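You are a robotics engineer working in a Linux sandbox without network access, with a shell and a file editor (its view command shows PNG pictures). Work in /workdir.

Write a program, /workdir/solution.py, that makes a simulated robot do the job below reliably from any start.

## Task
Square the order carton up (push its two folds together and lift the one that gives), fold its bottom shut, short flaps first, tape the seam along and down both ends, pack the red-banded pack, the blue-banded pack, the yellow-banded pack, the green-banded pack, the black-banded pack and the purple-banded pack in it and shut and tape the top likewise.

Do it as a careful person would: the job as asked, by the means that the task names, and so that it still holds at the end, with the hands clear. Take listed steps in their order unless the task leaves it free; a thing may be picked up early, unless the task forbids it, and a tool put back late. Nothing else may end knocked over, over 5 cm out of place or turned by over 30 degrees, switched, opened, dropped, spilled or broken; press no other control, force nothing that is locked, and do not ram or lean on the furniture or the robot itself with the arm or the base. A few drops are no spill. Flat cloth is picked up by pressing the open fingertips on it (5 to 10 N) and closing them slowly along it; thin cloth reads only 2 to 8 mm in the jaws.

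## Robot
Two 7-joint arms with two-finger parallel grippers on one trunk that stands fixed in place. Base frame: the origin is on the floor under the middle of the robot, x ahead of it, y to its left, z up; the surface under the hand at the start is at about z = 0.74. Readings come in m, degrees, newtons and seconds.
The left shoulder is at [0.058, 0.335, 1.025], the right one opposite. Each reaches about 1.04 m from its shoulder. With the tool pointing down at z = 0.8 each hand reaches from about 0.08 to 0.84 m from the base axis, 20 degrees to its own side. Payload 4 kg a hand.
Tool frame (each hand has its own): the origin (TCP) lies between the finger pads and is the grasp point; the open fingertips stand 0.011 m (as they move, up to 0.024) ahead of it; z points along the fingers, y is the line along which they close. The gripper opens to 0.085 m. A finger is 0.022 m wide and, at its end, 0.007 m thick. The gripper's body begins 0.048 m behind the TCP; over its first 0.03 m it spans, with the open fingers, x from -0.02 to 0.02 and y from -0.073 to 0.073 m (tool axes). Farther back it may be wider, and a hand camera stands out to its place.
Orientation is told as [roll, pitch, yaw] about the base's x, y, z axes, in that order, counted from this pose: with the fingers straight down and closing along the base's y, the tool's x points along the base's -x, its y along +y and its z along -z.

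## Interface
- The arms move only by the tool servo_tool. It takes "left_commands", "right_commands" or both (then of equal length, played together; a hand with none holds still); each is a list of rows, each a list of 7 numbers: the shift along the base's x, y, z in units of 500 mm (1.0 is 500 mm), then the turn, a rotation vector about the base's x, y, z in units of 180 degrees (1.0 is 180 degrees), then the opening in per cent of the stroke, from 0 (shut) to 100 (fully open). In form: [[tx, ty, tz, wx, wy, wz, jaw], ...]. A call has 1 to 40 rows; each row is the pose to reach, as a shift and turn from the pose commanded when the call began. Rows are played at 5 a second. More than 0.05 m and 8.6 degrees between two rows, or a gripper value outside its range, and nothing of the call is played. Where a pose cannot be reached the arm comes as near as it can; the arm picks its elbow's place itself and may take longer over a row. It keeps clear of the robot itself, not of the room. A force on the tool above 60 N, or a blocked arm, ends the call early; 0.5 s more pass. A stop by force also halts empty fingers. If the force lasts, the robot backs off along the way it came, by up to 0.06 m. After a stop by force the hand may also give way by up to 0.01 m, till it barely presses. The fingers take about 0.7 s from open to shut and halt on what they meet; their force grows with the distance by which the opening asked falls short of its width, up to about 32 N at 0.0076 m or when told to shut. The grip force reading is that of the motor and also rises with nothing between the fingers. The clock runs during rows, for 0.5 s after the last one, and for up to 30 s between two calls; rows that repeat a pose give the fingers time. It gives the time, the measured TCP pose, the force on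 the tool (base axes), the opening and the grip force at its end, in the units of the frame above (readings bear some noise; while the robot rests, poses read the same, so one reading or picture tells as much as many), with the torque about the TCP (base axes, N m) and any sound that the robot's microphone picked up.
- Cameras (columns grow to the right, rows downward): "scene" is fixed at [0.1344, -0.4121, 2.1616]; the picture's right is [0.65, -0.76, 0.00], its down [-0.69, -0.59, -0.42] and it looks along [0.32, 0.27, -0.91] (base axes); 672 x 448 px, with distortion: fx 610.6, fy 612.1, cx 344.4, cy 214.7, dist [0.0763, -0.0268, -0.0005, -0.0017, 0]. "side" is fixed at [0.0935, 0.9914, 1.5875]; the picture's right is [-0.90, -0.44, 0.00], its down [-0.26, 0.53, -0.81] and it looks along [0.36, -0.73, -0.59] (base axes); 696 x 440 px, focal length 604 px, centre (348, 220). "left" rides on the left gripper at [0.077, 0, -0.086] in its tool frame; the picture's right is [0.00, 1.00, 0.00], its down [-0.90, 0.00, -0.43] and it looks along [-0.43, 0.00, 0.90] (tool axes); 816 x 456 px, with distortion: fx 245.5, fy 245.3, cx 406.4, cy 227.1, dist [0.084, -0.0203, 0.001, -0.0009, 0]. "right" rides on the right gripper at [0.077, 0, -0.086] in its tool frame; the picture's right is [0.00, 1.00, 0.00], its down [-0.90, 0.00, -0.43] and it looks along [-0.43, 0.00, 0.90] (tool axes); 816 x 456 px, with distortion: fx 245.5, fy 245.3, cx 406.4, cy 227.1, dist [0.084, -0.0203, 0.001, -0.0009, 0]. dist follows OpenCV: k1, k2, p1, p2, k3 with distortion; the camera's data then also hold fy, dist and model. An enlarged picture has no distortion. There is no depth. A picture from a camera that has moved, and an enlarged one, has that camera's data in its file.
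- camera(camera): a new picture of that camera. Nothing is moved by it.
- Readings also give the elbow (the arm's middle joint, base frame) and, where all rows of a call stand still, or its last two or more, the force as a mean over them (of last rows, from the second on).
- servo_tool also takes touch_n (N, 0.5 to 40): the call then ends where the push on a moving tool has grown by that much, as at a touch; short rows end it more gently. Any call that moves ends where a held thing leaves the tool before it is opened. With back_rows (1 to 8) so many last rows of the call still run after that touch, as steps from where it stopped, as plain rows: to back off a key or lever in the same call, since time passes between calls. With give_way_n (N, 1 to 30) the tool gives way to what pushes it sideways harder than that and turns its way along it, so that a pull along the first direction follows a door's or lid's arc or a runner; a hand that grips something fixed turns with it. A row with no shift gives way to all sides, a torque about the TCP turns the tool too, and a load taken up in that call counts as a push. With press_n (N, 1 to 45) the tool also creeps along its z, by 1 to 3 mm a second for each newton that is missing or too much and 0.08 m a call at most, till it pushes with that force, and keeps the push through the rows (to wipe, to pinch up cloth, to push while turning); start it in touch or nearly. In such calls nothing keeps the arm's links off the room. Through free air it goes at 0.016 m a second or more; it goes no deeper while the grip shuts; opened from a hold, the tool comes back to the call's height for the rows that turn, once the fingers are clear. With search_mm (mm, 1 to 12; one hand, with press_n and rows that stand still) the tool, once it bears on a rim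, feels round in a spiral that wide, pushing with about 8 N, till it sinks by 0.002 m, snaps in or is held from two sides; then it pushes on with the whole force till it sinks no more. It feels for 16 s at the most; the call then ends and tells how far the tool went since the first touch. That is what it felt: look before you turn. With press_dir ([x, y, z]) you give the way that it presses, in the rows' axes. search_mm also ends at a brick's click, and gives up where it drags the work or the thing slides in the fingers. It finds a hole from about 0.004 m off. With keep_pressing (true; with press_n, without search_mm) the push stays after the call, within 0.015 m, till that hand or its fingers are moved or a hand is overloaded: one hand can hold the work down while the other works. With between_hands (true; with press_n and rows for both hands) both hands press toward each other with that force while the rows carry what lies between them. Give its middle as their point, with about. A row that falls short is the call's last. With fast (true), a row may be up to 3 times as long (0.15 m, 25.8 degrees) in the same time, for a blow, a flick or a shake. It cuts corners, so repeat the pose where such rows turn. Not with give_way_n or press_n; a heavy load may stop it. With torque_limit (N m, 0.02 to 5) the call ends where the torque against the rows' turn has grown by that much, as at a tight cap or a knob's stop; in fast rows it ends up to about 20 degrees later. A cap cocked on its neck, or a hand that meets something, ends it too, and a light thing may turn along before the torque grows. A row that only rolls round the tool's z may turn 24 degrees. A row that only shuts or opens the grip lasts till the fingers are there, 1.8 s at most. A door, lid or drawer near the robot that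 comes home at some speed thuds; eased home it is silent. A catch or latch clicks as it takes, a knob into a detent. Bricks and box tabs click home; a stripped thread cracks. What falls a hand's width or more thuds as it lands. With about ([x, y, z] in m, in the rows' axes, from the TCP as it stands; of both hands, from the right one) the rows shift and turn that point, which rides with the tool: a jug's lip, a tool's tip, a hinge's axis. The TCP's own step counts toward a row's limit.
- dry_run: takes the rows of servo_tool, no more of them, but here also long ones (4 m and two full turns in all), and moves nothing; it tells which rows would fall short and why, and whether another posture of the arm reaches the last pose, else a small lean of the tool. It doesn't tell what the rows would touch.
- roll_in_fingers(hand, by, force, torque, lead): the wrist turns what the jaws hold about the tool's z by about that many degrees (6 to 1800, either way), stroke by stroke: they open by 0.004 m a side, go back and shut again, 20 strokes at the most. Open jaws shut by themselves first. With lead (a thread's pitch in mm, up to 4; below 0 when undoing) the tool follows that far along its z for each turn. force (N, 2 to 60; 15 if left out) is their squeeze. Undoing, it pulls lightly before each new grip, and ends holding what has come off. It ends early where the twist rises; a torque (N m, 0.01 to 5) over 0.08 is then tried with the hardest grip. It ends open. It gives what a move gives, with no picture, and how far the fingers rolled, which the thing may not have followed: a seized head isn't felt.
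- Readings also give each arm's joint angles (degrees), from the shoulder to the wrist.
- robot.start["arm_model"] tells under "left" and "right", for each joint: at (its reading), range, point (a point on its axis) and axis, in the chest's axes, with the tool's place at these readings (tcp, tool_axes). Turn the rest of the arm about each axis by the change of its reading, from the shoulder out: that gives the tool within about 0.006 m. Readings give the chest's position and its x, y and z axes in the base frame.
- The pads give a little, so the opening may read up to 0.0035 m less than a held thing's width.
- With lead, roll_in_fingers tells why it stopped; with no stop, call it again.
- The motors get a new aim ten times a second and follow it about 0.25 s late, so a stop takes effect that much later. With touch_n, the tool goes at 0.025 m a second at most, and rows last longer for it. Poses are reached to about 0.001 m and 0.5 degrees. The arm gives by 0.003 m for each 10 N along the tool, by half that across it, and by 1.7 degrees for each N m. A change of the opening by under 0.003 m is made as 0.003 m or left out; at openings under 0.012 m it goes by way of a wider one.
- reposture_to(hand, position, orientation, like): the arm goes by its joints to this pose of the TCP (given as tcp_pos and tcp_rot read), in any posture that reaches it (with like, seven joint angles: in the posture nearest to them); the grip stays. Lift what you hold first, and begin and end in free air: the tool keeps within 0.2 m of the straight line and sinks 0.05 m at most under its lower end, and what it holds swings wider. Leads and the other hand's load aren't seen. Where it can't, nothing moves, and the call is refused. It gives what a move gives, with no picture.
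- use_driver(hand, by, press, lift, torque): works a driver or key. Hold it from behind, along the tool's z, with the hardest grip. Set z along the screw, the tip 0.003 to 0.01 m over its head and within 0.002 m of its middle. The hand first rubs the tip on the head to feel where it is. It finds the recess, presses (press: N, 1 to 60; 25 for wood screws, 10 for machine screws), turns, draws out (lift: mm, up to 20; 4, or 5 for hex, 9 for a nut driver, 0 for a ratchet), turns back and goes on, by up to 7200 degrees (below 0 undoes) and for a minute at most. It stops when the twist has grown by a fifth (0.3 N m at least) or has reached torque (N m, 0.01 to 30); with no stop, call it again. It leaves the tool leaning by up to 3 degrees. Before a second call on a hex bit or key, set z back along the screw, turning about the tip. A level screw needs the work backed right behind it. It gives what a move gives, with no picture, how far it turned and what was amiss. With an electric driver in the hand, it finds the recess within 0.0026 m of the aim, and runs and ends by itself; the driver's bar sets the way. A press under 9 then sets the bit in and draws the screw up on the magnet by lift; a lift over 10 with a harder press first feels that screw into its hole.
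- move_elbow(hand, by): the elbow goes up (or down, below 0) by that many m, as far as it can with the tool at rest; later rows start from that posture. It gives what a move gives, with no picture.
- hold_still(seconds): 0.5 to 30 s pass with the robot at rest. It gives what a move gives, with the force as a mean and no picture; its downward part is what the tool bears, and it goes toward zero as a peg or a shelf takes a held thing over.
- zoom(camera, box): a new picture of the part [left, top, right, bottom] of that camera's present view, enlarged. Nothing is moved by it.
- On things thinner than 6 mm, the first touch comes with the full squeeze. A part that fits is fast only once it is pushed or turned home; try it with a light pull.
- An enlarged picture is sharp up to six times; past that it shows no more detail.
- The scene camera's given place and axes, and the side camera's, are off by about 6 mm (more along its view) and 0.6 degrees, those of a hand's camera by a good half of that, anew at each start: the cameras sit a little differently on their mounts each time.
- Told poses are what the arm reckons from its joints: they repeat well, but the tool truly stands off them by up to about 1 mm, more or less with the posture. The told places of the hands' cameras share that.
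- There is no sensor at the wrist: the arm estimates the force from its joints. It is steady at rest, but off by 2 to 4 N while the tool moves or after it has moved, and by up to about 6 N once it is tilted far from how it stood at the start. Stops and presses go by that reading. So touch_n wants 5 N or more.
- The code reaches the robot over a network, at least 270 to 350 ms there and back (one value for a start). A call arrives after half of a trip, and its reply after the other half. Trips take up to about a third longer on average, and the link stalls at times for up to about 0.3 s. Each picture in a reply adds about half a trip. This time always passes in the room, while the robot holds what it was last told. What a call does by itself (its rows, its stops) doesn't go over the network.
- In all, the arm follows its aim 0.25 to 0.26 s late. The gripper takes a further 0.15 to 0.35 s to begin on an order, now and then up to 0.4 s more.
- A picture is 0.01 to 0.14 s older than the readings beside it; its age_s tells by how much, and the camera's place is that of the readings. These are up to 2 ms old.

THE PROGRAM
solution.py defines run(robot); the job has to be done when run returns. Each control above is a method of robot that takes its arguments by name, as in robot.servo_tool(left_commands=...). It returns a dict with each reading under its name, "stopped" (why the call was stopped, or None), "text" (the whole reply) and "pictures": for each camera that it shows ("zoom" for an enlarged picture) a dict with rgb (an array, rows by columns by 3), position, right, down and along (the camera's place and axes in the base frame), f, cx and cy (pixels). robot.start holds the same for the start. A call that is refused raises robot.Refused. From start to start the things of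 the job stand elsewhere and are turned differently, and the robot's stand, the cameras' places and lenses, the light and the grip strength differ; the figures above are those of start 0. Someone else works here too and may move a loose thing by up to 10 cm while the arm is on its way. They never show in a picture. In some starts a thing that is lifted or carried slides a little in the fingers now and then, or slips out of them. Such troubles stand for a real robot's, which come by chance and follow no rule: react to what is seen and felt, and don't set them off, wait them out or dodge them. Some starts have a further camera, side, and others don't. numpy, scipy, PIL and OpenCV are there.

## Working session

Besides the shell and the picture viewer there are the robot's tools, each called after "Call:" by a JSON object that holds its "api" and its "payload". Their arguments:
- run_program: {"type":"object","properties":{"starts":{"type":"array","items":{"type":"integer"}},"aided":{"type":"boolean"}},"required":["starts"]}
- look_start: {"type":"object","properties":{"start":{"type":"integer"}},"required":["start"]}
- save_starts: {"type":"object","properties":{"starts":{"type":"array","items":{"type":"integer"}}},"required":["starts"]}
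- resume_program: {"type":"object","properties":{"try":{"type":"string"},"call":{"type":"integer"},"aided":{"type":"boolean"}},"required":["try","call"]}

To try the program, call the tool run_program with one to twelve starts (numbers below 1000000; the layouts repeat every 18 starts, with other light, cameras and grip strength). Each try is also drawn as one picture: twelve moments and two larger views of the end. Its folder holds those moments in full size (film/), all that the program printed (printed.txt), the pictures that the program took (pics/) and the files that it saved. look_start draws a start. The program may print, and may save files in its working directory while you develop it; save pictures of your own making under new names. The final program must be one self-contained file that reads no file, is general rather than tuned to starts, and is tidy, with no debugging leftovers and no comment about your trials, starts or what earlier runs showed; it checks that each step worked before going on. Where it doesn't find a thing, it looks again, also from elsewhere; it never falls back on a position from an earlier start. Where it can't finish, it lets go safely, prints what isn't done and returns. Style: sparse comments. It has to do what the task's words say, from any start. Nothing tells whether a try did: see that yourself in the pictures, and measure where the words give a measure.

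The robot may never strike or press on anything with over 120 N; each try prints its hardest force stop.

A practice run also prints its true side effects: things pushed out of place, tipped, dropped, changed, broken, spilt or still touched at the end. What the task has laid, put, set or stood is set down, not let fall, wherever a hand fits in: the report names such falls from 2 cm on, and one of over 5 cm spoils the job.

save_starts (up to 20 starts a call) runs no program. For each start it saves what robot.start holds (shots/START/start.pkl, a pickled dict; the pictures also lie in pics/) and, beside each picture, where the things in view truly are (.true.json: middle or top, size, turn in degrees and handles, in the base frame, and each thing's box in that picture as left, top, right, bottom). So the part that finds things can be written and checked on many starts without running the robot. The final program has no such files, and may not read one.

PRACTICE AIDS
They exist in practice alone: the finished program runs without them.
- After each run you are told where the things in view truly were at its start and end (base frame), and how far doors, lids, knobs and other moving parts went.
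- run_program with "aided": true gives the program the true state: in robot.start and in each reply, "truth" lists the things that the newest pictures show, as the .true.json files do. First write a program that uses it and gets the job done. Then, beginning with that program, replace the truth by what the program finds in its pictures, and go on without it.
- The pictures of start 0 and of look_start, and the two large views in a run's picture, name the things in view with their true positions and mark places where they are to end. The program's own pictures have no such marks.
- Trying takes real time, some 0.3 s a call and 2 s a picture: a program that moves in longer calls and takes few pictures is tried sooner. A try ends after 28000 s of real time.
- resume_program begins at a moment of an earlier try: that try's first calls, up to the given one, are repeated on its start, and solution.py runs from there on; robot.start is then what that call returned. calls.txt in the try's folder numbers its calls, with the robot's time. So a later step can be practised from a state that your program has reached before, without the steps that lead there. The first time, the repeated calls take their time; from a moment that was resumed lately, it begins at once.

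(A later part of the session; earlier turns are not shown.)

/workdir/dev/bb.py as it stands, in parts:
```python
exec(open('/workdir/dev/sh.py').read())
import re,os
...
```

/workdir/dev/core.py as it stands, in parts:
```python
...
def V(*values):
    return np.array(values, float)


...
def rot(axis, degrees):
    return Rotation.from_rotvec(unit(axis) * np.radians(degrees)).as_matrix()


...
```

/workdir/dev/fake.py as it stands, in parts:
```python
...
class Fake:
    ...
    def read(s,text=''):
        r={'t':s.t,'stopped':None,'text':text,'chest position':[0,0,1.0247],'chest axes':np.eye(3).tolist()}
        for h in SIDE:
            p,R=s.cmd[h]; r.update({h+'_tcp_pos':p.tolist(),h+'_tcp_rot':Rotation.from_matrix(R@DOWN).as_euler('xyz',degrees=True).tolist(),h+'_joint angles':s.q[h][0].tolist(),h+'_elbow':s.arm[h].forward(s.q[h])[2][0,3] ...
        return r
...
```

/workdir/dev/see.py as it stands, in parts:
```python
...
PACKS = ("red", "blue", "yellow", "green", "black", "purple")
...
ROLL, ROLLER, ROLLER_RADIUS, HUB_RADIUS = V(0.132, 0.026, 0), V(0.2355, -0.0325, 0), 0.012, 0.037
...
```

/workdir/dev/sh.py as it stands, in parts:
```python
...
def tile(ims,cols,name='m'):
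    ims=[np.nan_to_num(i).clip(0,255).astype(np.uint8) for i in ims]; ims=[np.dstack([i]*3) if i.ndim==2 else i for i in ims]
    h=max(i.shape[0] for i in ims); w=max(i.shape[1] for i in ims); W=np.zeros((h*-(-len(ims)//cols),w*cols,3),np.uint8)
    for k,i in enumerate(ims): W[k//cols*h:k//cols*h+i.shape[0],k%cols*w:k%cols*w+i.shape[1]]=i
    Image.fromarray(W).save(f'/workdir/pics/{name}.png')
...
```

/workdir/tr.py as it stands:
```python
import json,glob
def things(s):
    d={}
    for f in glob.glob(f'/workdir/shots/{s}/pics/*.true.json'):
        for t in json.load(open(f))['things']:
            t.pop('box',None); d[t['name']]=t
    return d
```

```bash
cd /workdir && cat dev/see.py; cat dev/sh.py; cat dev/ed.py
```

```text
# Carton: half spans to the walls' mid-planes, wall height, flap length, half the board.
HALF_LONG, HALF_WIDE, WALL, FLAP, SKIN = 0.1118, 0.0916, 0.136, 0.092, 0.0018
SHORT_DROP, SPRUNG = 0.004, 0.07
BOTTOM_UP, UPRIGHT = TABLE + 0.227, TABLE + 0.138
HALF_TUBE, HALF_FLAT, HALF_TALL = WALL / 2 + FLAP, 0.2, 0.1144

# Pack, along its axis from its middle toward the film's tail.
PACKS = ("red", "blue", "yellow", "green", "black", "purple")
PACK_RADIUS, PACK_HALF, BAND = 0.0255, 0.0845, (-0.0485, -0.016)

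# Tape gun, in its own axes from the handle's middle: x toward the nose, z up as it lies.
ROLL, ROLLER, ROLLER_RADIUS, HUB_RADIUS = V(0.132, 0.026, 0), V(0.2355, -0.0325, 0), 0.012, 0.037
GUN_HEIGHT, GUN_GRIP = 0.029, V(0.045, 0, 0.002)

EYE = V(0.077, 0, -0.086)
FINGER_OUTLINE = V((0.31, 0.1), (0.53, 0.1), (0.85, 0.42), (1.2, 0.44), (1.7, 1), (0, 1), (0, 0.66), (0.47, 0.66), (0.31, 0.32))
# Hue, its tolerance and the least saturation.
HUES = {"red": (2, 16, 0.3), "blue": (218, 22, 0.3), "yellow": (53, 14, 0.3), "green": (136, 35, 0.15),
        "purple": (272, 25, 0.2), "orange": (30, 16, 0.48)}
CONTRAST = {"tone": 2, "pale": 3, "tan": 3, "board": 2}

Fit = namedtuple("Fit", "place yaw skew score")


def ramp(values, zero, one):
    return np.clip((values - zero) / (one - zero), 0, 1)


class View:
    """A picture with its camera, which fix shifts and turns a little in its own axes."""

    def __init__(self, picture, fix=np.zeros(6), gain=1 / 255):
        self.K = V((picture["f"], 0, picture["cx"]), (0, picture.get("fy", picture["f"]), picture["cy"]), (0, 0, 1))
        self.dist = V(*picture.get("dist", [0] * 5))
        self.told = V(*picture["position"]), V(*(picture[k] for k in ("right", "down", "along"))).T
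        self.correct(fix)
        self.rgb = cv2.GaussianBlur((picture["rgb"] * gain).astype(np.float32), (0, 0), 0.7)
        self.hidden = np.zeros(self.rgb.shape[:2], np.uint8)
        self.maps = {}

    def correct(self, fix):
        place, axes = self.told
        self.place, self.axes = place + axes @ fix[:3], axes @ Rotation.from_rotvec(fix[3:]).as_matrix()

    def within(self, origin, axes):
        """The same view, reckoned in another frame."""
        view = copy(self)
        view.place, view.axes = (self.place - origin) @ axes, axes.T @ self.axes
        return view

    def without_fingers(self, jaw=100):
        for side in (1, -1):
            for shut in np.linspace(0, 1 - jaw / 100, 4):
                outline = (FINGER_OUTLINE - shut * V(0.4, 0.05)) * (side, 1)
                cv2.fillPoly(self.hidden, [np.int32(outline * self.K[0, 0] + self.K[:2, 2])], 1)
        return self

    def project(self, points):
        d = (points - self.place) @ self.axes
        x, y = np.moveaxis(np.clip(d[..., :2] / np.maximum(d[..., 2:], 1e-6), -1.8, 1.8), -1, 0)
        k1, k2, p1, p2, k3 = self.dist
        r2 = np.minimum(x * x + y * y, 3.6)
        gain = 1 + r2 * (k1 + r2 * (k2 + r2 * k3)) + 2 * p1 * y + 2 * p2 * x
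        return np.stack([x * gain + p2 * r2, y * gain + p1 * r2], -1) * self.K.diagonal()[:2] + self.K[:2, 2]

    def rays(self, pixels):
        """Directions in the camera's axes."""
        flat = cv2.undistortPointsIter(np.array(pixels, float).reshape(-1, 1, 2), self.K, self.dist, None, None,
                                       (cv2.TERM_CRITERIA_COUNT, 30, 0))[:, 0]
        return unit(np.c_[flat, np.ones(len(flat))])

    def layer(self, name):
        hue, saturation, value = cv2.split(cv2.cvtColor(self.rgb, cv2.COLOR_RGB2HSV))
        if name in HUES:
            middle, tolerance, least = HUES[name]
            return (ramp(abs(wrap(hue - middle)), tolerance, tolerance - 8) * ramp(saturation, least, least + 0.2)
                    * ramp(value, 0.08, 0.16))
        if name == "white":
            return ramp(saturation, 0.22, 0.12) * ramp(value, 0.26, 0.4)
        if name == "black":
            return ramp(saturation, 0.26, 0.16) * ramp(value, 0.38, 0.28)
        red, green, blue = cv2.split(np.log(self.rgb + 0.03))
        if name == "flutes":
            return 0.015 + cv2.GaussianBlur(np.sqrt(abs(cv2.cornerMinEigenVal(green, 3))), (0, 0), 1)
        return {"warmth": red - blue, "pale": blue, "tan": 2 * red - blue, "rgb": self.rgb.copy(),
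                "tone": np.dstack([green, 2 * (red - blue)]), "tint": np.dstack([green, 6 * (green - blue)])}[name]

    def learn(self, name, points):
        """Adds a layer that tells how like the picture is to what it mostly shows at these points."""
        usual = np.nanmedian(self.sample("tint", points), (0, 1))
        self.maps[name] = ramp(norm(self.maps["tint"] - usual), 0.75, 0.25)

    def sample(self, name, points):
        """A layer's values at a grid of points; nan where the picture does not show them."""
        if name not in self.maps:
            self.maps[name] = self.layer(name)
            self.maps[name][self.hidden > 0] = np.nan
        pixels = np.nan_to_num(self.project(points), nan=-9).astype(np.float32)
        return cv2.remap(self.maps[name], pixels, None, cv2.INTER_LINEAR, borderValue=[np.nan] * 3)


def grid(middle, u, v, half, step):
    a, b = (np.arange(-round(h / step), round(h / step) + 1) * step for h in half)
    return middle + a[:, None, None] * u + b[:, None] * v


def box_outline(eye, low, high, count):
    """Points on the outline of a box that is seen from above, and their outward normals."""
    points, normals = [], []
    for axis in (0, 1):
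        for sign, corner in ((-1, low), (1, high)):
            p = np.tile(np.linspace(low, high, count + 2)[1:-1], (len(eye), 1, 1))
            p[..., axis] = corner[axis]
            p[..., 2] = np.where(sign * (eye[:, axis] - corner[axis]) > 0, low[2], high[2])[:, None]
            points.append(p)
            normals += [sign * np.eye(3)[axis]] * count
    return np.concatenate(points, 1), np.array(normals)


def top_outline(half_wide, strip, eye, count):
    """The carton's closed top, with tape along that share of it. The far end of the bare tube is out of sight."""
    steps, half = np.linspace(-0.92, 0.92, 2 * count)[:, None], V(half_wide, HALF_LONG - SKIN, 0)
    edges = [((out + steps * np.cross(out, Z)) * half, 2 * out) for out in (Y, -Y, -X, X)]
    edges += [(0.024 * out + (strip * (steps + 1) - 1) * half * Y, -4 * out) for out in (X, -X)]
    edges += [(half * Y + 0.016 * steps * X, 2 * Y)] * (strip < 1)
    return [("board", *edge) for edge in edges[:None if strip else 3]]


def flat_outline(eye, count):
    out, steps = np.repeat(V(X, -X, Y, -Y), 2 * count, 0), np.tile(np.linspace(-0.9, 0.9, 2 * count), 4)[:, None]
    return [(layer, (out + steps * np.cross(out, Z)) * V(HALF_TUBE, HALF_FLAT, 0), out) for layer in ("tone", "tan")]


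def flaps_outline(creased, eye, count):
    """So many flaps are creased, in the order of folding; the cut edges of the upright ones show the board's flutes."""
    steps = np.linspace(-0.85, 0.85, 2 * count)[:, None]
    end = steps * HALF_WIDE * X - SHORT_DROP * Z
    if creased == 4:
        end = np.sign(steps) * (HALF_WIDE - 0.06 * abs(steps)) * X + 0.05 * abs(steps) * Z
    hinges = [(end + HALF_LONG * out, out) for out in (Y, -Y)]
    hinges += [(steps * HALF_LONG * Y + HALF_WIDE * out, out) for out in (-X, X)]
    return [("tone", hinge + SKIN * out, out) if i < creased else ("flutes", hinge + FLAP * Z, out)
            for i, (hinge, out) in enumerate(hinges)]


def lid_outline(eye, count):
    steps = np.linspace(-0.9, 0.9, 2 * count)[:, None]
    return ([("tone", 0.091 * side + steps * HALF_LONG * Y, X) for side in (X, -X)]
            + [("tone", np.vstack([end * Y + steps * 0.045 * X for end in (-0.107, 0.1125)]), Y)])


def roller_outline(eye, count):
    """The tape on the gun's roller: x from the grip toward the nose, y along the roller, z the way that it rolls."""
    steps, axle = np.linspace(-1, 1, count)[:, None], (ROLLER - GUN_GRIP) * X
    out = unit(np.cross(Y, eye - axle))[:, None]
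    web = axle + ROLLER_RADIUS * Z - 0.011 * (1 + steps) * V(1, 0, 0.146)
    return ([("orange", np.vstack([web + 0.024 * Y, web - 0.024 * Y]), np.repeat([Y, -Y], count, 0)),
             ("orange", axle + ROLLER_RADIUS * out + 0.02 * steps * Y, out)])


def gun_outline(eye, count):
    s, c = sincos(np.arange(4 * count)[:, None] * 90 / count)
    out = c * X + s * Y
    hub = ROLL + GUN_HEIGHT * Z + HUB_RADIUS * out
    return [("red", hub, out), ("orange", hub, -out),
            ("red", *box_outline(eye, V(-0.059, -0.0105, -0.016), V(0.063, 0.0105, 0.018), count))]


def band_outline(colour, eye, count):
    up, (s, c) = unit(eye * V(0, 1, 1))[:, None], sincos(np.linspace(-45, 45, count)[:, None])
    arc = PACK_RADIUS * (c * up + s * np.cross(up, X))
    edges = [(colour, arc + BAND[0] * X, -X), (colour, arc + BAND[1] * X, X)]
    return edges + ([("pale", points, -out) for _, points, out in edges] if colour == "black" else edges)


def pack_outline(colour, eye, count):
    side, steps = unit(np.cross(eye, X))[:, None], np.linspace(-1, 1, count)[:, None]
    ribs = np.where(steps < 0, -0.056 + 0.024 * steps, -0.01 + 0.028 * steps), PACK_RADIUS
    cup = 0.045 + 0.015 * steps, 0.0205 - 0.002 * steps
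    return band_outline(colour, eye, count) + [("pale", x * X + radius * out, out)
                                               for x, radius in (ribs, cup) for out in (side, -side)]


def leaflet_outline(eye, count):
    steps = np.linspace(-1, 1, 3 * count)[:, None]
    slope = (1.1 + steps) * V(0.03, 0, 0.06)
    return [("white", 0.19 * steps * Y, -X), ("white", slope + 0.208 * Y, Y), ("white", slope - 0.208 * Y, -Y)]


def agreement(view, outline, poses, z, gap):
    """How sharply the picture changes across each part of the outline, 0 to 1, for poses (x, y, yaw, skew)."""
    (s, c), (s2, c2) = sincos(poses[:, 2:3] + poses[:, 3:]), sincos(poses[:, 2:3])
    axes = np.stack([c * X + s * Y, c2 * Y - s2 * X, 0 * c + Z], 1)
    places = np.c_[poses[:, :2], np.full(len(poses), z)][:, None]
    scores = []
    for layer, points, normals in outline(((view.place - places) * axes).sum(2), 4 if gap > 0.006 else 16):
        def across(offset):
            return view.sample(layer, places + (points + offset * normals) @ axes)

        if layer == "flutes":
            line = np.max([across(f * gap) * (1 - 0.6 * abs(f)) for f in (-0.8, -0.4, 0, 0.4, 0.8)], 0)
            change = 1 - np.minimum(across(-0.015), across(0.015)) / line
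        else:
            change = across(-gap) - across(gap)
            if layer in CONTRAST:
                change = np.tanh(CONTRAST[layer] * (norm(change) if layer == "tone" else change))
        expected = np.isfinite(points[..., 0]).sum(-1)
        scores.append(np.nansum(change, 1) / np.maximum(np.isfinite(change).sum(1), 0.5 * expected + 0.5))
    return np.array(scores)


def locate(view, outline, near, spread, yaws, seed=None, free=(1, 1, 1, 0)):
    """The pose of a thing within the spread of a place; a seed (colour, point of the thing) narrows the search."""
    places = grid(near, X, Y, np.broadcast_to(spread, 2), 0.01)
    anchor = 0 * X
    if seed:
        anchor = seed[1]
        places = places[view.sample(seed[0], places + anchor * Z) > 0.6]
    poses = np.vstack([np.c_[(p - rot(Z, yaw) @ anchor)[:, :2], np.tile((yaw, 0), (len(p), 1))]
                       for yaw in yaws for p in [places.reshape(-1, 3)]])
    if not len(poses):
        return Fit(near, 0, 0, 0)
    scores = np.concatenate([agreement(view, outline, part, near[2], 0.01).mean(0)
                             for part in np.array_split(poses, len(poses) // 4000 + 1)])
    moves = np.unique((np.indices((3,) * 4).reshape(4, -1).T - 1) * V(1, 1, 500, 500) * free, axis=0)
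    fits = []
    for _ in range(3):
        pose = poses[scores.argmax()]
        scores[(norm(poses[:, :2] - pose[:2]) < 0.015) & (abs(wrap(poses[:, 2] - pose[2])) < 20)] = -1
        for gap in np.repeat((0.008, 0.005, 0.003, 0.002), 4):
            near_by = np.vstack([pose + gap * f * moves for f in (0.5, 0.12)])
            pose = near_by[agreement(view, outline, near_by, near[2], gap).mean(0).argmax()]
        parts = agreement(view, outline, pose[None], near[2], 0.004)
        fits.append(Fit(V(*pose[:2], near[2]), *pose[2:], (parts.mean() + parts.min()) / 2))
    return best_of(fits)


def best_of(fits):
    return max(fits, key=lambda fit: fit.score)


def same_pose(a, b, shift=0.015, turn=10):
    return norm((a.place - b.place)[:2]) < shift and abs(wrap(a.yaw - b.yaw)) < turn


def agreed(fits):
    """The fit that the others bear out best."""
    return max(fits, key=lambda a: a.score + sum(b.score ** 3 for b in fits if same_pose(a, b)))


# Things that lie on the table: outline, height of its origin, yaws to try and seed.
LOOSE = {"flat carton": (flat_outline, 0.01, range(-48, 49, 3), None),
         "tape gun": (gun_outline, GUN_HEIGHT, range(-180, 180, 5), ("red", ROLL + GUN_HEIGHT * Z)),
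         **{k + " pack": (partial(pack_outline, k), PACK_RADIUS, range(-180, 180, 12), (k, V(np.mean(BAND), 0, 0.02)))
            for k in PACKS}}


def locate_loose(name, view, near, spread):
    outline, height, yaws, seed = LOOSE[name]
    return locate(view, outline, V(*near[:2], TABLE + height), spread, yaws, seed)


def table_side(view):
    """The y of the wooden table's right edge, where a wall stands."""
    points = grid(V(0.61, -0.62, TABLE), Y, X, (0.22, 0.11), 0.005)
    warm = np.nan_to_num(view.sample("warmth", points)) > 0.1
    return points[(warm.mean(1) > 0.3).argmax(), 0, 1]


def table_front(views):
    points = grid(V(0.38, 0.05, TABLE), X, Y, (0.18, 0.55), 0.005)
    drops = [v.sample("tan", points + 0.008 * X) - v.sample("tan", points - 0.008 * X) for v in views]
    return points[np.median(np.nan_to_num(np.fmin.reduce(drops)), 1).argmax(), 0, 0]


def white_gain(picture):
    rgb = picture["rgb"].reshape(-1, 3)
    return 0.75 / np.median(rgb[rgb.min(1) >= np.percentile(rgb.min(1), 98.5)], 0)


def mount_errors(views):
    """How each hand's camera sits on its mount: the fixes that make the rays to matched spots meet."""
    table, sift, found = grid(V(0.62, 0, TABLE + 0.01), X, Y, (0.36, 0.7), 0.0014), cv2.SIFT_create(1500, 3, 0.02), []
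    for hand, view in views:
        picture = view.sample("rgb", table).mean(2)
        spots, looks = sift.detectAndCompute(np.uint8(np.nan_to_num(picture).clip(0, 1) * 255),
                                             cv2.erode(np.uint8(np.isfinite(picture)), np.ones((15, 15))))
        places = table[0, 0] + 0.0014 * np.array([(*s.pt[::-1], 0) for s in spots])
        found.append((places, looks, view.rays(view.project(places))))
    pairs = []
    for i, j in zip(*np.triu_indices(len(views), 1)):
        matches = cv2.BFMatcher().knnMatch(found[i][1], found[j][1], 2)
        a, b = np.array([(m.queryIdx, m.trainIdx) for m, n in matches if m.distance < 0.7 * n.distance], int).reshape(-1, 2).T
        close = norm(found[i][0][a] - found[j][0][b]) < 0.03
        pairs.append((views[i][1], views[j][1], found[i][2][a[close]], found[j][2][b[close]]))

    def misses(fixes):
        for hand, view in views:
            view.correct(fixes[:6] if hand == "left" else fixes[6:])
        errors = [fixes / 0.02]
        for one, other, a, b in pairs:
            a, b, base = a @ one.axes.T, b @ other.axes.T, unit(other.place - one.place)
            errors.append(245 * (np.cross(a, b) @ base) / np.hypot(norm(np.cross(a, base)), norm(np.cross(b, base))))
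        return np.concatenate(errors)

    fixes = np.zeros(12)
    for scale in (3, 0.3):
        fixes = least_squares(misses, fixes, loss="cauchy", f_scale=scale, x_scale=0.003).x
    misses(fixes)
    return {"left": fixes[:6], "right": fixes[6:]}
for f in ('core','see','steps'): exec(compile(open(f'/workdir/dev/{f}.py').read(),f'/workdir/dev/{f}.py','exec'))
import pickle,sys,json,glob
sys.path.insert(0,'/workdir')
from tr import things
from PIL import Image
np.set_printoptions(precision=3,suppress=True,linewidth=200)
def shot(s): return pickle.load(open(f'/workdir/shots/{s}/start.pkl','rb'))
def tile(ims,cols,name='m'):
    ims=[np.nan_to_num(i).clip(0,255).astype(np.uint8) for i in ims]; ims=[np.dstack([i]*3) if i.ndim==2 else i for i in ims]
    h=max(i.shape[0] for i in ims); w=max(i.shape[1] for i in ims); W=np.zeros((h*-(-len(ims)//cols),w*cols,3),np.uint8)
    for k,i in enumerate(ims): W[k//cols*h:k//cols*h+i.shape[0],k%cols*w:k%cols*w+i.shape[1]]=i
    Image.fromarray(W).save(f'/workdir/pics/{name}.png')
def loadpic(f):
    d=json.load(open(f[:-4]+'.json')); d['rgb']=np.array(Image.open(f).convert('RGB')); return d
def vload(run,n):
    f=glob.glob(f'/workdir/runs/{run}*')[0]+'/v%03d'%n; d=pickle.load(open(f+'.pkl','rb')); p=dict(d['pic']); p['rgb']=np.array(Image.open(f+'.png').convert('RGB'))
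    v=View(p,d['fix'],d['gain']).without_fingers(d['jaw']); v.raw=p['rgb']; v.d=d; v.T=d['truth']
    v.c=None
    if d['carton']: v.c=Carton((0,0),0,0); vars(v.c).update(d['carton'])
    return v
def true_carton(v):
    g=v.T['order carton']; m=(V(*g['centre'])+v.T['order carton back wall']['centre'])/2
    return v.c.moved(m,v.c.yaw+wrap(g['yaw']+90-v.c.yaw,180))
def draw(im,v,P,col,r=1):
    for u in v.project(np.asarray(P).reshape(-1,3)):
        if np.isfinite(u).all(): cv2.circle(im,tuple(int(round(x)) for x in u),r,col,-1)
    return im
def sub(f,a,b,new):
    f='/workdir/dev/%s.py'%f; s=open(f).read(); i=s.index(a); j=s.index(b,i) if b else len(s); open(f,'w').write(s[:i]+new+s[j:])
def rep(f,old,new):
    f='/workdir/dev/%s.py'%f; s=open(f).read(); assert s.count(old)==1,(old,s.count(old)); open(f,'w').write(s.replace(old,new))
```

```bash
cd /workdir && cat dev/dbg.py; cat tr.py; ls shots; ls runs | tail -20; cat runs/068_start209/printed.txt
```

```text
# ---- dev only
import json, sys
from PIL import Image
np.set_printoptions(precision=4, suppress=True, linewidth=200)
AM={'left': {'at': [-17.77, 29.33, -52.24, 82.73, 23.1, 79.15, 144.84], 'range': [[-175.0, 175.0], [-126.0, 126.0], [-175.0, 175.0], [2.0, 145.0], [-175.0, 175.0], [-117.0, 117.0], [-175.0, 175.0]], 'point': [[0.06, 0.33, -0.1284], [0.0584, 0.3351, 0.0], [0.1545, 0.3726, 0.1834], [0.2497, 0.399, 0.3693], [0.414, 0.276, 0.3327], [0.4989, 0.2158, 0.3129], [0.4988, 0.2153, 0.1454]], 'axis': [[0.0, 0.0, -1.0], [-0.3052, 0.9523, 0.0], [0.4664, 0.1495, 0.8718], [0.4694, 0.7935, -0.3872], [0.8027, -0.5662, -0.1873], [0.5761, 0.8174, -0.002], [-0.0003, -0.0022, -1.0]], 'slides': [False, False, False, False, False, False, False], 'tcp': [0.4987, 0.215, 0.0034], 'tool_axes': [[-1.0, 0.0004, 0.0003], [0.0004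, 1.0, -0.0022], [-0.0003, -0.0022, -1.0]]}, 'right': {'at': [-28.53, 33.15, -68.18, 84.94, 30.73, 82.55, 139.75], 'range': [[-175.0, 175.0], [-126.0, 126.0], [-175.0, 175.0], [2.0, 145.0], [-175.0, 175.0], [-117.0, 117.0], [-175.0, 175.0]], 'point': [[0.06, -0.33, -0.1284], [0.0574, -0.3347, 0.0], [0.1555, -0.3953, 0.1761], [0.2533, -0.4458, 0.3555], [0.4078, -0.3077, 0.3319], [0.4878, -0.2396, 0.3183], [0.4877, -0.2392, 0.1508]], 'axis': [[0.0, 0.0, 1.0], [0.4777, 0.8785, 0.0], [-0.4805, 0.2612, -0.8372], [-0.5053, 0.6978, 0.5077], [-0.7564, -0.6413, 0.1286], [-0.6466, 0.7628, 0.0012], [-0.0001, -0.0017, 1.0]], 'slides': [False, False, False, False, False, False, False], 'tcp': [0.4877, -0.239, 0.0088], 'tool_axes': [[-1.0, -0.0007, -0.0001], [-0.0007, 1.0, 0.0017], [0.0001, 0.0017, -1.0]]}}
class Wrap:
    def __init__(s, robot):
        s.r=robot; s.truth={}; s.Refused=robot.Refused; s.n=0; s.log=[]; s.qq=None
        st=dict(robot.start); s.take(st)
        if 'left_tcp_pos' not in st: st.update(s.hold_still(seconds=0.5))
        s.resumed=st['t']>0.1
        if 'arm_model' not in st or s.resumed: st['arm_model']=AM
        s.start=st
    def take(s,r):
        for t in r.get('truth',[]) or []:
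            k=t['name']; o=s.truth.get(k); s.truth[k]=t
            if o and ('pack' in k or 'gun' in k or k=='order carton') and norm(V(*o['centre'])-t['centre'])>0.012 and (t['centre'][2]<0.9 or k=='order carton'): log('    moved #%d'%(s.n+1),k[:8],t['centre'],t.get('yaw'),t.get('tilt'))
        for p in (r.get('pictures') or {}).values(): s.pic=p
        return r
    def __getattr__(s,k):
        def f(**a):
            try: r=s.take(getattr(s.r,k)(**a)); s.n+=1
            except s.Refused as e: log('  refused',k,str(e)[:150]); raise
            if 'left_tcp_pos' in r:
                ex=[l[:130] for l in r['text'].split('\n') if not l.startswith(('t:','left_','right_','chest','truth','stops so','hardest','heard: rip')) and 'joints allow' not in l and l.strip()]
                if ex and k!='hold_still': log('  #%d %s'%(s.n,k[:5]),*[e.split('; the comm')[0] for e in ex])
                if k=='move_elbow': log('  elbow',a['hand'],round(a['by'],3),np.round(r[a['hand']+'_joint angles']).astype(int))
                if k=='reposture_to': log('  swing',a['hand'],np.round(r[a['hand']+'_joint angles']).astype(int),'off',int(abs(V(*a['like'])-r[a['hand']+'_joint angles']).max()))
                s.qq={h:r[h+'_joint angles'] for h in SIDE}
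            s.log.append(s.qq); json.dump(s.log,open('joints.json','w'))
            return r
        return f
    def where(s):
        import traceback; f=traceback.extract_stack()[-3]; return '%s:%d'%(f.name,f.lineno)
def setup(robot):
    w=Wrap(robot)
    if 'left' not in w.start.get('pictures',{}) or 'right' not in w.start['pictures']: w.start['pictures']={h:{'rgb':np.full((2,2,3),200)} for h in SIDE}
    j=Job(w); b=j.bot
    if w.resumed:
        b.aim={h:(*b.pose(h),min(100,b.width(h)/0.00085) if b.now[h+'_gripper_force']<8 else 0) for h in SIDE}
    return j
LOG=[]
def log(*a):
    LOG.append(' '.join(map(str,a))); open('log.txt','a').write(LOG[-1]+'\n')
def show(b,tag,hands=SIDE,view=None):
    if isinstance(tag,Exception):
        import traceback; log('TROUBLE',str(tag)[:200],' '.join('%s:%d'%(f.name,f.lineno) for f in traceback.extract_tb(tag.__traceback__)[1:5])); tag='at'; pic(b,'scene','t%03d'%(b.robot.n+1))
    if view: J.view(view)
    log(tag,'#%d'%b.robot.n,*[f"| {h[0]} {np.round(b.pose(h)[0]*1000).astype(int)} F{b.force(h)} w{b.width(h)*1000:.0f}" for h in hands])
def savepic(p,name):
    Image.fromarray(p['rgb']).save(name+'.png')
    json.dump({a:(b.tolist() if hasattr(b,'tolist') else b) for a,b in p.items() if a!='rgb'},open(name+'.json','w'))
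def pic(b,cam,name): savepic(b.robot.camera(camera=cam)['pictures'][cam],name)
def zoom_at(b,cam,P,half,name):
    c=b.robot.camera(camera=cam)['pictures'][cam]; d=P-c['position']; z=d@c['along']; u=V(c['cx']+c['f']*(d@c['right'])/z,c['cy']+c['f']*(d@c['down'])/z); r=c['f']*half/z
    H,W=c['rgb'].shape[:2]
    savepic(b.robot.zoom(camera=cam,box=[int(v) for v in (max(0,u[0]-r*1.5),max(0,u[1]-r),min(W,u[0]+r*1.5),min(H,u[1]+r))])['pictures']['zoom'],name)
def state(b,tag='',new=True):
    if new: return
    T=b.robot.truth; c=T.get('order carton',{})
    log('  C',tag,'#%d'%b.robot.n,T.get('order carton inside',{}).get('top'),c.get('yaw'),c.get('tilt'),' '.join(''.join(w[0] for w in k.split()[2:])+'=%.0f'%v['now'] for k,v in sorted(T.items()) if 'now' in v and 'carton' in k and abs(v['now'])>0.6 and not k.endswith(('back wall','right wall'))))
def why(b,hand,path):
    A=b.arm[hand]; q=A.postures(path[0]); out=[]
    ms=[b.foresee(hand,q,path[:k])[0].max() for k in range(1,len(path)+1)]; bad=[k for k,m in enumerate(ms) if m<3]; out.append('bad %d/%d'%(bad[0],len(ms)) if bad else 'path %d'%ms[-1])
    if bad: return out[0]
    for way in free_ways(b.aim[hand],path[0],SIDE[hand])[:2]:
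        q=b.joints(hand); w={}
        for i,pose in enumerate(filled([b.aim[hand]]+way)):
            q2,miss=A.solve(q,pose)
            for k,v in zip(['slack','jump','miss','wall','mast','other','table']+list('ABCDEFGHIJK'),[A.slack(q2)[0],40-abs(q2-q).max(),50-2e4*miss[0],*b.room(hand,q2)[:,0]]):
                if v<w.get(k,(10,))[0]: w[k]=(int(v),i)+((q2[0].round().astype(int).tolist(),) if k=='slack' else ())
            q=q2
        out.append('| %s of %d then %d'%(w,i,b.foresee(hand,q,path)[0][0]))
    return ' '.join(out)
_reach=Bot.reach
def reach(b,hand,path,*a,**k):
    try: return _reach(b,hand,path,*a,**k)
    except Trouble as e:
        if str(e).endswith('no clear way'): raise Trouble('%s at %s: %s'%(e,b.robot.where(),why(b,hand,path if isinstance(path,list) else [path]))) from None
        raise
Bot.reach=reach
import pickle,base64
_view=Job.view
def view(j,hand):
    v=_view(j,hand); w=j.bot.robot; b=j.bot
    Image.fromarray(w.pic['rgb']).save('v%03d.png'%w.n)
    pickle.dump(dict(pic={k:x for k,x in w.pic.items() if k!='rgb'},hand=hand,fix=j.fix[hand],gain=j.gain[hand],jaw=b.width(hand)/0.00085,truth=w.truth,pose=b.pose(hand),carton=j.carton and vars(j.carton),by=sys._getframe(1).f_code.co_name+' '+sys._getframe(2).f_code.co_name),open('v%03d.pkl'%w.n,'wb'))
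    if hand=='left' and b.load['right'] and 'red tape gun' in w.truth:
        p,R=b.pose('right'); g=w.truth['red tape gun']; log('   gun',(1000*R.T@(V(*g['handles'][0])-p)).round(),g['tilt'])
    if b.load[hand]:
        p,R=b.pose(hand)
        for k,t in w.truth.items():
            if 'pack' in k and norm(V(*t['centre'])-p)<0.06: log('   held #%d'%w.n,k[:5],(1000*R.T@(V(*t['centre'])-p)).round(),t['tilt'])
    return v
_locate=locate
def locate(view,outline,near,spread,*a,**k):
    f=_locate(view,outline,near,spread,*a,**k); T=W.truth if W else {}; fr=sys._getframe(1); who=fr.f_code.co_name; t=None
    try:
        if who in('locate_loose','confirm'): nm=fr.f_locals['name']; who=who[0]+':'+nm.split()['pack' not in nm and 'flat' not in nm]
        else: nm=''
        if 'gun' in nm: g=T['red tape gun']; t=V(*g['handles'][0]),g['yaw'],360
        if 'pack' in nm: g=T[nm.replace(' ','-banded ')]; t=V(*g['centre']),g['yaw']-90,360
        if 'flat' in nm: g=T['order carton']; t=V(*g['centre'])+rot(Z,g['yaw'])@X*0.09,g['yaw']+90,180
        if who in('locate','hold_shut'): g=T['order carton']; t=(V(*g['centre'])+T['order carton back wall']['centre'])/2,g['yaw']+90,180
    except KeyError: pass
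    if not any(x.name in('survey',) for x in __import__('traceback').extract_stack()):
        log('   see #%d'%W.n,who.replace('locate_',''),f.place[:2].round(3),'%.0f/%.1f (%d)'%(f.yaw,f.skew,100*f.score),*(('err',(1000*(f.place-t[0])[:2]).round(1),'%.1f'%wrap(f.yaw-t[1],t[2])) if t else ()))
        if who in('hold_shut',) and T: state(W.bot,new=False)
    return f
W=None; STATE=None; STOP=99
def dump(j,i):
    d={k:(vars(v) if isinstance(v,Carton) else tuple(v) if isinstance(v,Fit) else {a:tuple(x) if isinstance(x,Fit) else x for a,x in v.items()} if isinstance(v,dict) else v) for k,v in vars(j).items() if k not in('bot','faults','carton_view')}
    open('state%d.txt'%i,'w').write(base64.b64encode(pickle.dumps((i,j.bot.robot.n,j.bot.wall,j.bot.robot.start['arm_model'],d),2)).decode())
def restore(j):
    i,j.bot.robot.n,j.bot.wall,am,d=pickle.loads(base64.b64decode(STATE))
    st=j.bot.now; j.bot.arm={h:Arm(am[h],V(*st['chest position']),np.array(st['chest axes'])) for h in SIDE}
    for k,v in d.items():
        if k=='carton' and v: c=Carton((0,0),0,0); vars(c).update(v); v=c
        elif k=='leaflet': v=Leaflet(*v)
        elif k=='seen': v={a:Fit(*x) for a,x in v.items()}
        elif isinstance(v,tuple) and len(v)==4: v=Fit(*v)
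        setattr(j,k,v)
    j.bot.things=[t for t in (j.leaflet,j.carton) if t]
    if 9<i<15: j.find_carton()
    return i
def exp(j,first):
    marks=[]
    try:
        for i,(name,step) in list(enumerate(j.steps()))[first:STOP]:
            if i: dump(j,i)
            marks.append('%d@%d'%(i,j.bot.robot.n)); log('== %d %s #%d t%.0f'%(i,name,j.bot.robot.n,j.bot.now['t']))
            if not j.attempt(step): log('GAVE UP'); _print('GAVE UP',name); return
            if i==0: log('   wall %.3f'%j.bot.wall,'spot',j.spot[:2],'scores',*[int(100*f.score) for f in (j.leaflet,*j.seen.values())])
        dump(j,i+1); log('END')
    finally: _print(marks[-1],'troubles',sum(l.startswith('TROUBLE') for l in LOG))
_print=print
def run(robot):
    global W,J,print
    print=lambda *a:None
    Job.view=view; J=j=setup(robot); W=j.bot.robot; W.bot=j.bot
    exp(j,restore(j) if STATE else 0)
import json,glob
def things(s):
    d={}
    for f in glob.glob(f'/workdir/shots/{s}/pics/*.true.json'):
        for t in json.load(open(f))['things']:
            t.pop('box',None); d[t['name']]=t
    return d
0
1
10
11
12
13
14
15
16
17
2
3
4
5
6
7
8
9
066_start157
066_start158
066_start161
067_start150
068_start200
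068_start201
068_start202
068_start203
068_start204
068_start205
068_start206
068_start207
068_start208
068_start209
068_start210
068_start211
069_start201
069_start206
069_start211
070_start211
something is in the right hand's way
something is in the right hand's way
something is in the right hand's way
something is in the right hand's way
something is in the right hand's way
Not done: pack the purple-banded pack; line it up; fold the top; tape the top
```

```bash
cd /workdir && cat > dev/lay.py <<'E'
exec(open('/workdir/dev/sh.py').read())
T=things(11)
for k,v in T.items():
    if 'carton' not in k or k=='order carton': print(k,{a:b for a,b in v.items() if a!='name'})
ims=[]
col=dict(red=(255,0,0),blue=(0,0,255),yellow=(200,200,0),green=(0,160,0),black=(0,0,0),purple=(160,0,200))
S=280
def px(p): return (int((0.75-p[1])*S),int((1.0-p[0])*S))
for s in range(18):
    T=things(s); im=np.full((int(0.78*S),int(1.5*S),3),255,np.uint8); im[0]=0; im[:,0]=0
    for x in (0.4,0.6,0.8): cv2.line(im,px((x,-1)),px((x,1)),(220,220,220),1)
    for y in (-.6,-.4,-.2,0,.2,.4,.6): cv2.line(im,px((0,y)),px((1,y)),(220,220,220),1)
    for k in PACKS:
        g=T[k+'-banded pack']; c=V(*g['centre']); a=rot(Z,g['yaw']-90)@X
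        cv2.line(im,px(c-0.06*a),px(c+0.06*a),col[k],int(0.05*S))
    g=T['red tape gun']; c=V(*g['handles'][0]); R=rot(Z,g['yaw'])
    cv2.line(im,px(c-0.06*R@X),px(c+0.07*R@X),(255,100,0),7); cv2.circle(im,px(c+R@ROLL),int(0.055*S),(255,100,0),-1); cv2.line(im,px(c+R@ROLL),px(c+R@ROLLER),(255,100,0),7)
    g=T['order carton']; R=rot(Z,g['yaw']); c=V(*g['centre'])+R@X*0.09
    cv2.polylines(im,[np.array([px(c+R@V(a*0.2,b*0.16,0)) for a,b in ((1,1),(1,-1),(-1,-1),(-1,1))])],True,(150,100,50),1)
    for k,g in T.items():
        if 'leaf' in k or 'order' in k and 'carton' not in k:
            c=V(*g['centre']); cv2.line(im,px(c-0.21*Y),px(c+0.21*Y),(120,120,120),2)
    cv2.putText(im,str(s),(5,18),0,0.6,(0,0,0),2); ims.append(im)
tile(ims,3)
E
python3 dev/lay.py
```

```text
order carton {'centre': [0.594, 0.034, 0.742], 'size': [0.22, 0.136, 0.004], 'yaw': -79.0, 'tilt': 0, 'foot_top_z': [0.74, 0.743]}
red-banded pack {'centre': [0.499, 0.304, 0.765], 'size': [0.051, 0.051, 0.169], 'yaw': 5.0, 'tilt': 90, 'foot_top_z': [0.733, 0.796]}
blue-banded pack {'centre': [0.592, 0.276, 0.765], 'size': [0.051, 0.051, 0.169], 'yaw': 0.0, 'tilt': 90, 'foot_top_z': [0.733, 0.796]}
yellow-banded pack {'centre': [0.677, 0.276, 0.765], 'size': [0.051, 0.051, 0.169], 'yaw': 0.0, 'tilt': 90, 'foot_top_z': [0.733, 0.796]}
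green-banded pack {'centre': [0.769, 0.236, 0.765], 'size': [0.051, 0.051, 0.169], 'yaw': -4.0, 'tilt': 90, 'foot_top_z': [0.733, 0.796]}
black-banded pack {'centre': [0.578, -0.506, 0.765], 'size': [0.051, 0.051, 0.169], 'yaw': 116.0, 'tilt': 90, 'foot_top_z': [0.733, 0.796]}
purple-banded pack {'centre': [0.814, -0.524, 0.765], 'size': [0.051, 0.051, 0.169], 'yaw': 80.0, 'tilt': 90, 'foot_top_z': [0.733, 0.796]}
red tape gun {'centre': [0.63, -0.341, 0.769], 'size': [0.307, 0.125, 0.058], 'yaw': 4.0, 'tilt': 0, 'foot_top_z': [0.74, 0.798], 'handles': [[0.538, -0.366, 0.769]]}Traceback (most recent call last):
  File "/workdir/dev/lay.py", line 16, in <module>
    g=T['red tape gun']; c=V(*g['handles'][0]); R=rot(Z,g['yaw'])
      ~^^^^^^^^^^^^^^^^
KeyError: 'red tape gun'
```

View /workdir/pics/m.png

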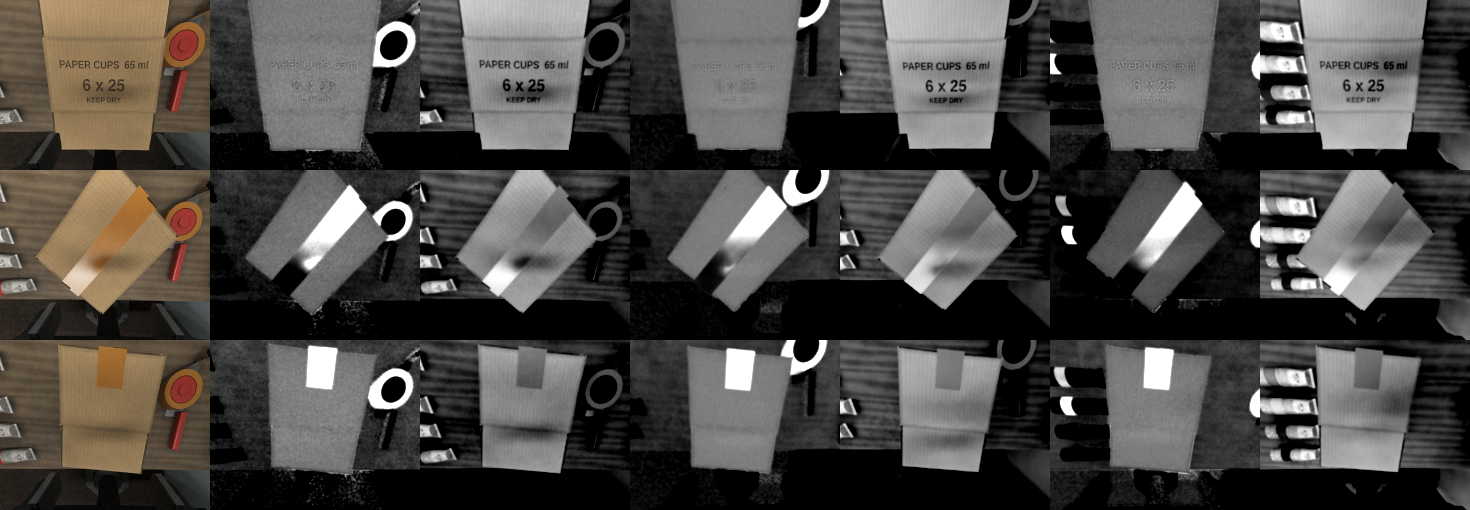

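```bash
cd /workdir && python3 - <<'E'
import sys; sys.path.insert(0,'/workdir')
from tr import things
for s in range(18): print(s,[k for k in things(s) if 'carton' not in k and 'pack' not in k], sum('pack' in k for k in things(s)))
E
sed -i "s/g=T\['red tape gun'\]/g=[v for k,v in T.items() if 'gun' in k and 'handles' in v][0] if any('gun' in k for k in T) else things(11)['red tape gun']/; s/g=T\[k+'-banded pack'\]/g=T.get(k+'-banded pack',dict(centre=[0,0,0],yaw=0))/" dev/lay.py; python3 dev/lay.py | tail -1
```

```text
0 ['red tape gun'] 6
1 ['red tape gun'] 6
2 ['red tape gun'] 6
3 ['red tape gun'] 6
4 ['white hose plug', 'green hose plug', 'red tape gun', 'red hose plug'] 6
5 ['red tape gun'] 6
6 [] 6
7 [] 6
8 ['red tape gun'] 6
9 ['red tape gun'] 6
10 ['red tape gun'] 6
11 ['red tape gun'] 6
12 ['red tape gun'] 6
13 ['red tape gun'] 6
14 [] 6
15 ['green hose plug'] 6
16 ['red tape gun'] 6
17 [] 6
red tape gun {'centre': [0.63, -0.341, 0.769], 'size': [0.307, 0.125, 0.058], 'yaw': 4.0, 'tilt': 0, 'foot_top_z': [0.74, 0.798], 'handles': [[0.538, -0.366, 0.769]]}
```

View /workdir/pics/m.png

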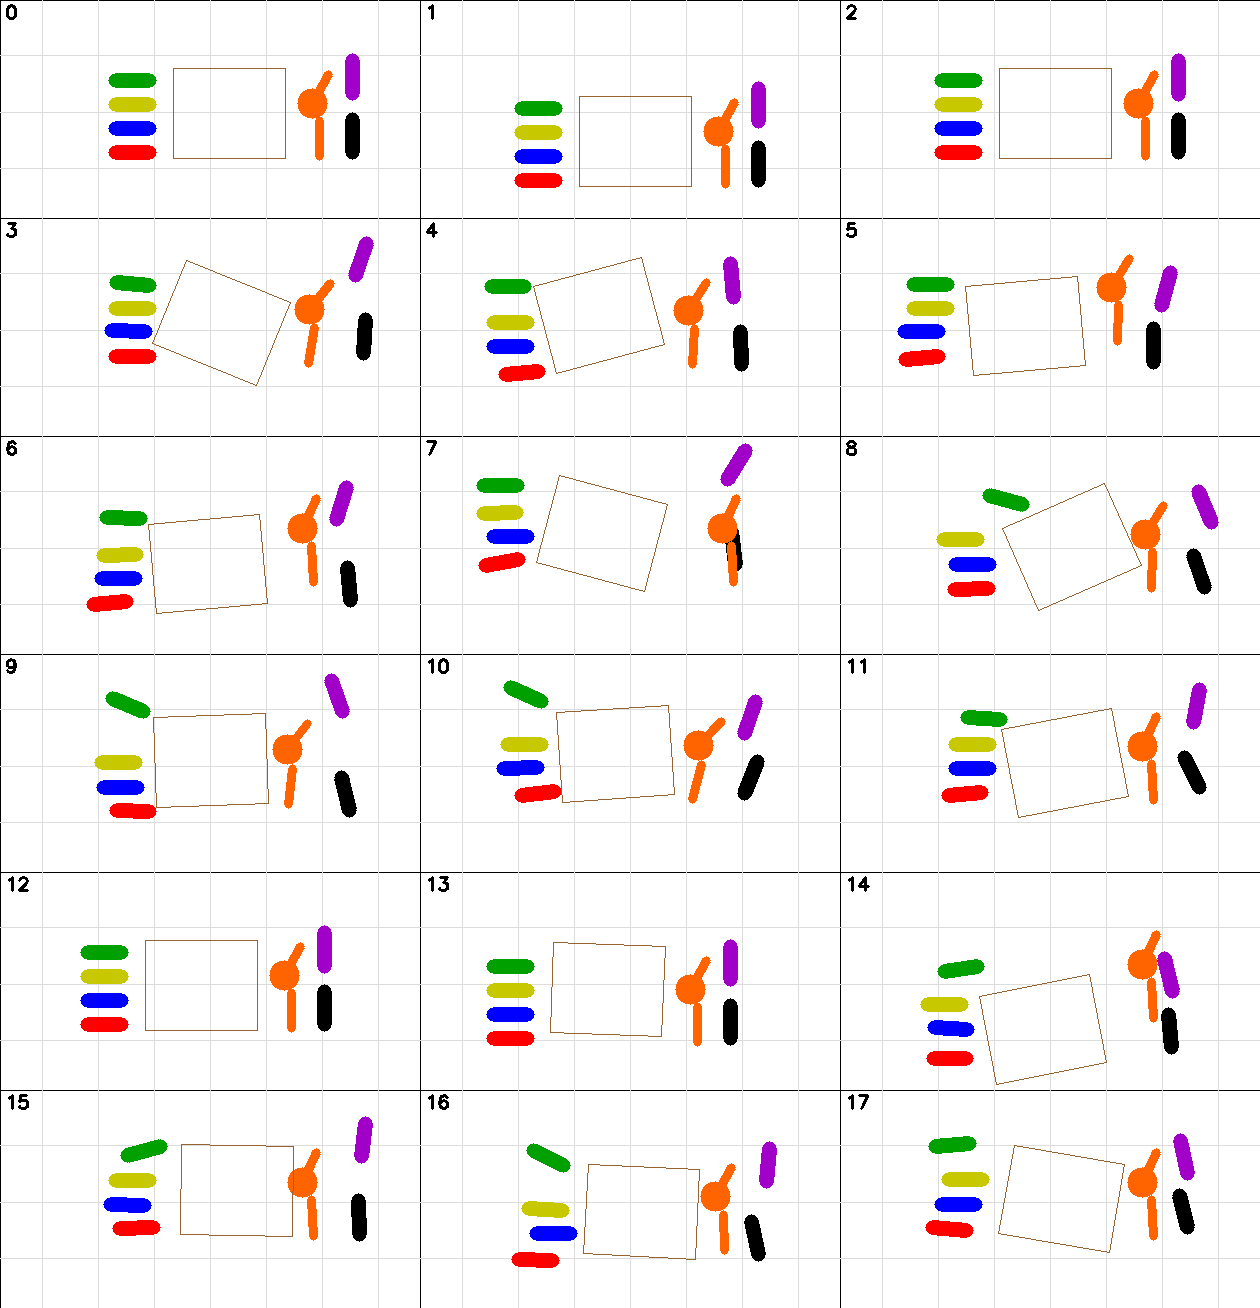

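```bash
cd /workdir; ls runs/069_start206 runs/069_start206/pics | head -50; cat runs/069_start206/log.txt | tail; cat dev/x.py; ls runs/068_start206/pics | tr '\n' ' ' | sed 's/[0-9]*_[a-z]*.json//g'; sed -n 115,140p runs/068_start206/calls.txt | cut -c1-120
```

```text
runs/069_start206:
calls.txt
film
film.png
joints.json
log.txt
pics
printed.txt
solution.py
state1.txt
state2.txt
state3.txt
state4.txt
state5.txt
state6.txt
state7.txt
state8.txt
v001.pkl
v001.png
v002.pkl
v002.png
v005.pkl
v005.png
v007.pkl
v007.png
v009.pkl
v009.png
v013.pkl
v013.png
v015.pkl
v015.png
v017.pkl
v017.png
v021.pkl
v021.png
v022.pkl
v022.png
v036.pkl
v036.png
v038.pkl
v038.png
v053.pkl
v053.png
v055.pkl
v055.png
v063.pkl
v063.png
v070.pkl
v070.png
v087.pkl
turned #140 | l [656 142 920] F[-0.7  5.2 -2.7] w52 | r [636 -90 917] F[-0.4 -3.2  1.6] w52
   see #144 locate [0.583 0.029] 85/0.0 (80) err [-45.2   0.9] 89.9
== 7 stand it upright #144 t492
   see #146 locate [0.583 0.03 ] 85/0.0 (80) err [-45.2   1.2] 89.9
squeeze 7.4 #150 | l [588 148 909] F[-3.8  7.6  0.5] w52 | r [574 -85 909] F[-0.6 -3.4  0.2] w52
    moved #151 order ca [0.58, -0.059, 0.815] 174.0 88
turned #151 | l [650 142 874] F[-1.   6.9  0. ] w52 | r [631 -91 873] F[ 3.  -3.5  0.2] w52
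  elbow right -0.079 [-32  62 -57  82  -5  45 -93]
   see #156 locate [0.585 0.03 ] 85/1.7 (86) err [-0.8 -1.6] 0.6
END
 000_left.png  000_right.png  000_scene.png  000_side.png  001_left.png  002_right.png  007_left.png  009_left.png  012_left.png  018_right.png  020_right.png  023_right.png  028_left.png  029_right.png  049_right.png  052_right.png  072_left.png  074_left.png  084_left.png  093_left.png  111_right.png  114_right.png  122_left.png  124_right.png  132_left.png  164_right.png  167_left.png  170_right.png  173_right.png  175_right.png  179_right.png  181_right.png  183_right.png  186_left.png  188_left.png  190_left.png  193_left.png  201_right.png  203_left.png  206_right.png  209_right.png  211_right.png  213_right.png  215_right.png  218_right.png  221_left.png  223_left.png  225_left.png  227_left.png  236_right.png  238_left.png  240_right.png  244_right.png  246_right.png  248_right.png  250_right.png  252_right.png  255_left.png  258_left.png  260_left.png  263_left.png  271_right.png  273_left.png  275_right.png  279_right.png  281_right.png  283_right.png  285_right.png  287_right.png  291_left.png  293_left.png  296_left.png  298_left.png  306_right.png  308_right.png  310_right.png  312_right.png  314_right.png  318_left.png  320_left.png  322_left.png  324_left.png  332_right.png  334_right.png  336_right.png  338_right.png  341_right.png  344_left.png  346_left.png  348_left.png  350_left.png  358_right.png  360_right.png  362_right.png  365_right.png  367_right.png  370_left.png  373_left.png  375_left.png  377_left.png  385_right.png  387_right.png  390_right.png  392_right.png  394_right.png  398_left.png  400_left.png  402_left.png  404_left.png  412_right.png  414_right.png  417_right.png  420_right.png  422_right.png  425_left.png  427_left.png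  429_left.png  431_left.png 115 379.4 s servo_tool
116 385.7 s servo_tool
117 388.0 s servo_tool
118 394.0 s servo_tool
119 396.0 s move_elbow
120 397.8 s servo_tool
121 400.2 s servo_tool
122 402.0 s hold_still
123 404.0 s servo_tool
124 405.2 s servo_tool
125 408.1 s servo_tool
126 414.3 s servo_tool
127 416.8 s servo_tool
128 420.0 s move_elbow
129 425.7 s servo_tool
130 429.8 s servo_tool
131 430.1 s camera
132 432.9 s move_elbow
133 440.2 s servo_tool
134 440.5 s camera
135 445.0 s servo_tool
136 445.3 s camera
137 453.7 s servo_tool
138 458.4 s servo_tool
139 458.7 s camera
140 462.2 s servo_tool
```

```bash
cd /workdir && cat pv; ./pv 068_start206 0.9 2 170 173 175 179
```

```text
#!/usr/bin/env python3
import sys,glob
from PIL import Image, ImageDraw
run,scale,cols=sys.argv[1],float(sys.argv[2]),int(sys.argv[3])
ims=[]
for n in sys.argv[4:]:
    f=(glob.glob(f'/workdir/runs/{run}/pics/{n}*.png')+glob.glob(f'/workdir/runs/{run}/{n}*.png'))[0]
    im=Image.open(f).convert('RGB')
    if im.size==(816,456): im=im.crop((108,0,708,340))
    im=im.resize((int(im.width*scale),int(im.height*scale)),Image.LANCZOS); ImageDraw.Draw(im).text((2,2),f.split('/')[-1],fill=(255,255,0)); ims.append(im)
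w,h=max(i.width for i in ims),max(i.height for i in ims)
W=Image.new('RGB',(w*cols,h*-(-len(ims)//cols)))
for k,i in enumerate(ims): W.paste(i,(k%cols*w,k//cols*h))
W.save('/workdir/pics/m.png')
```

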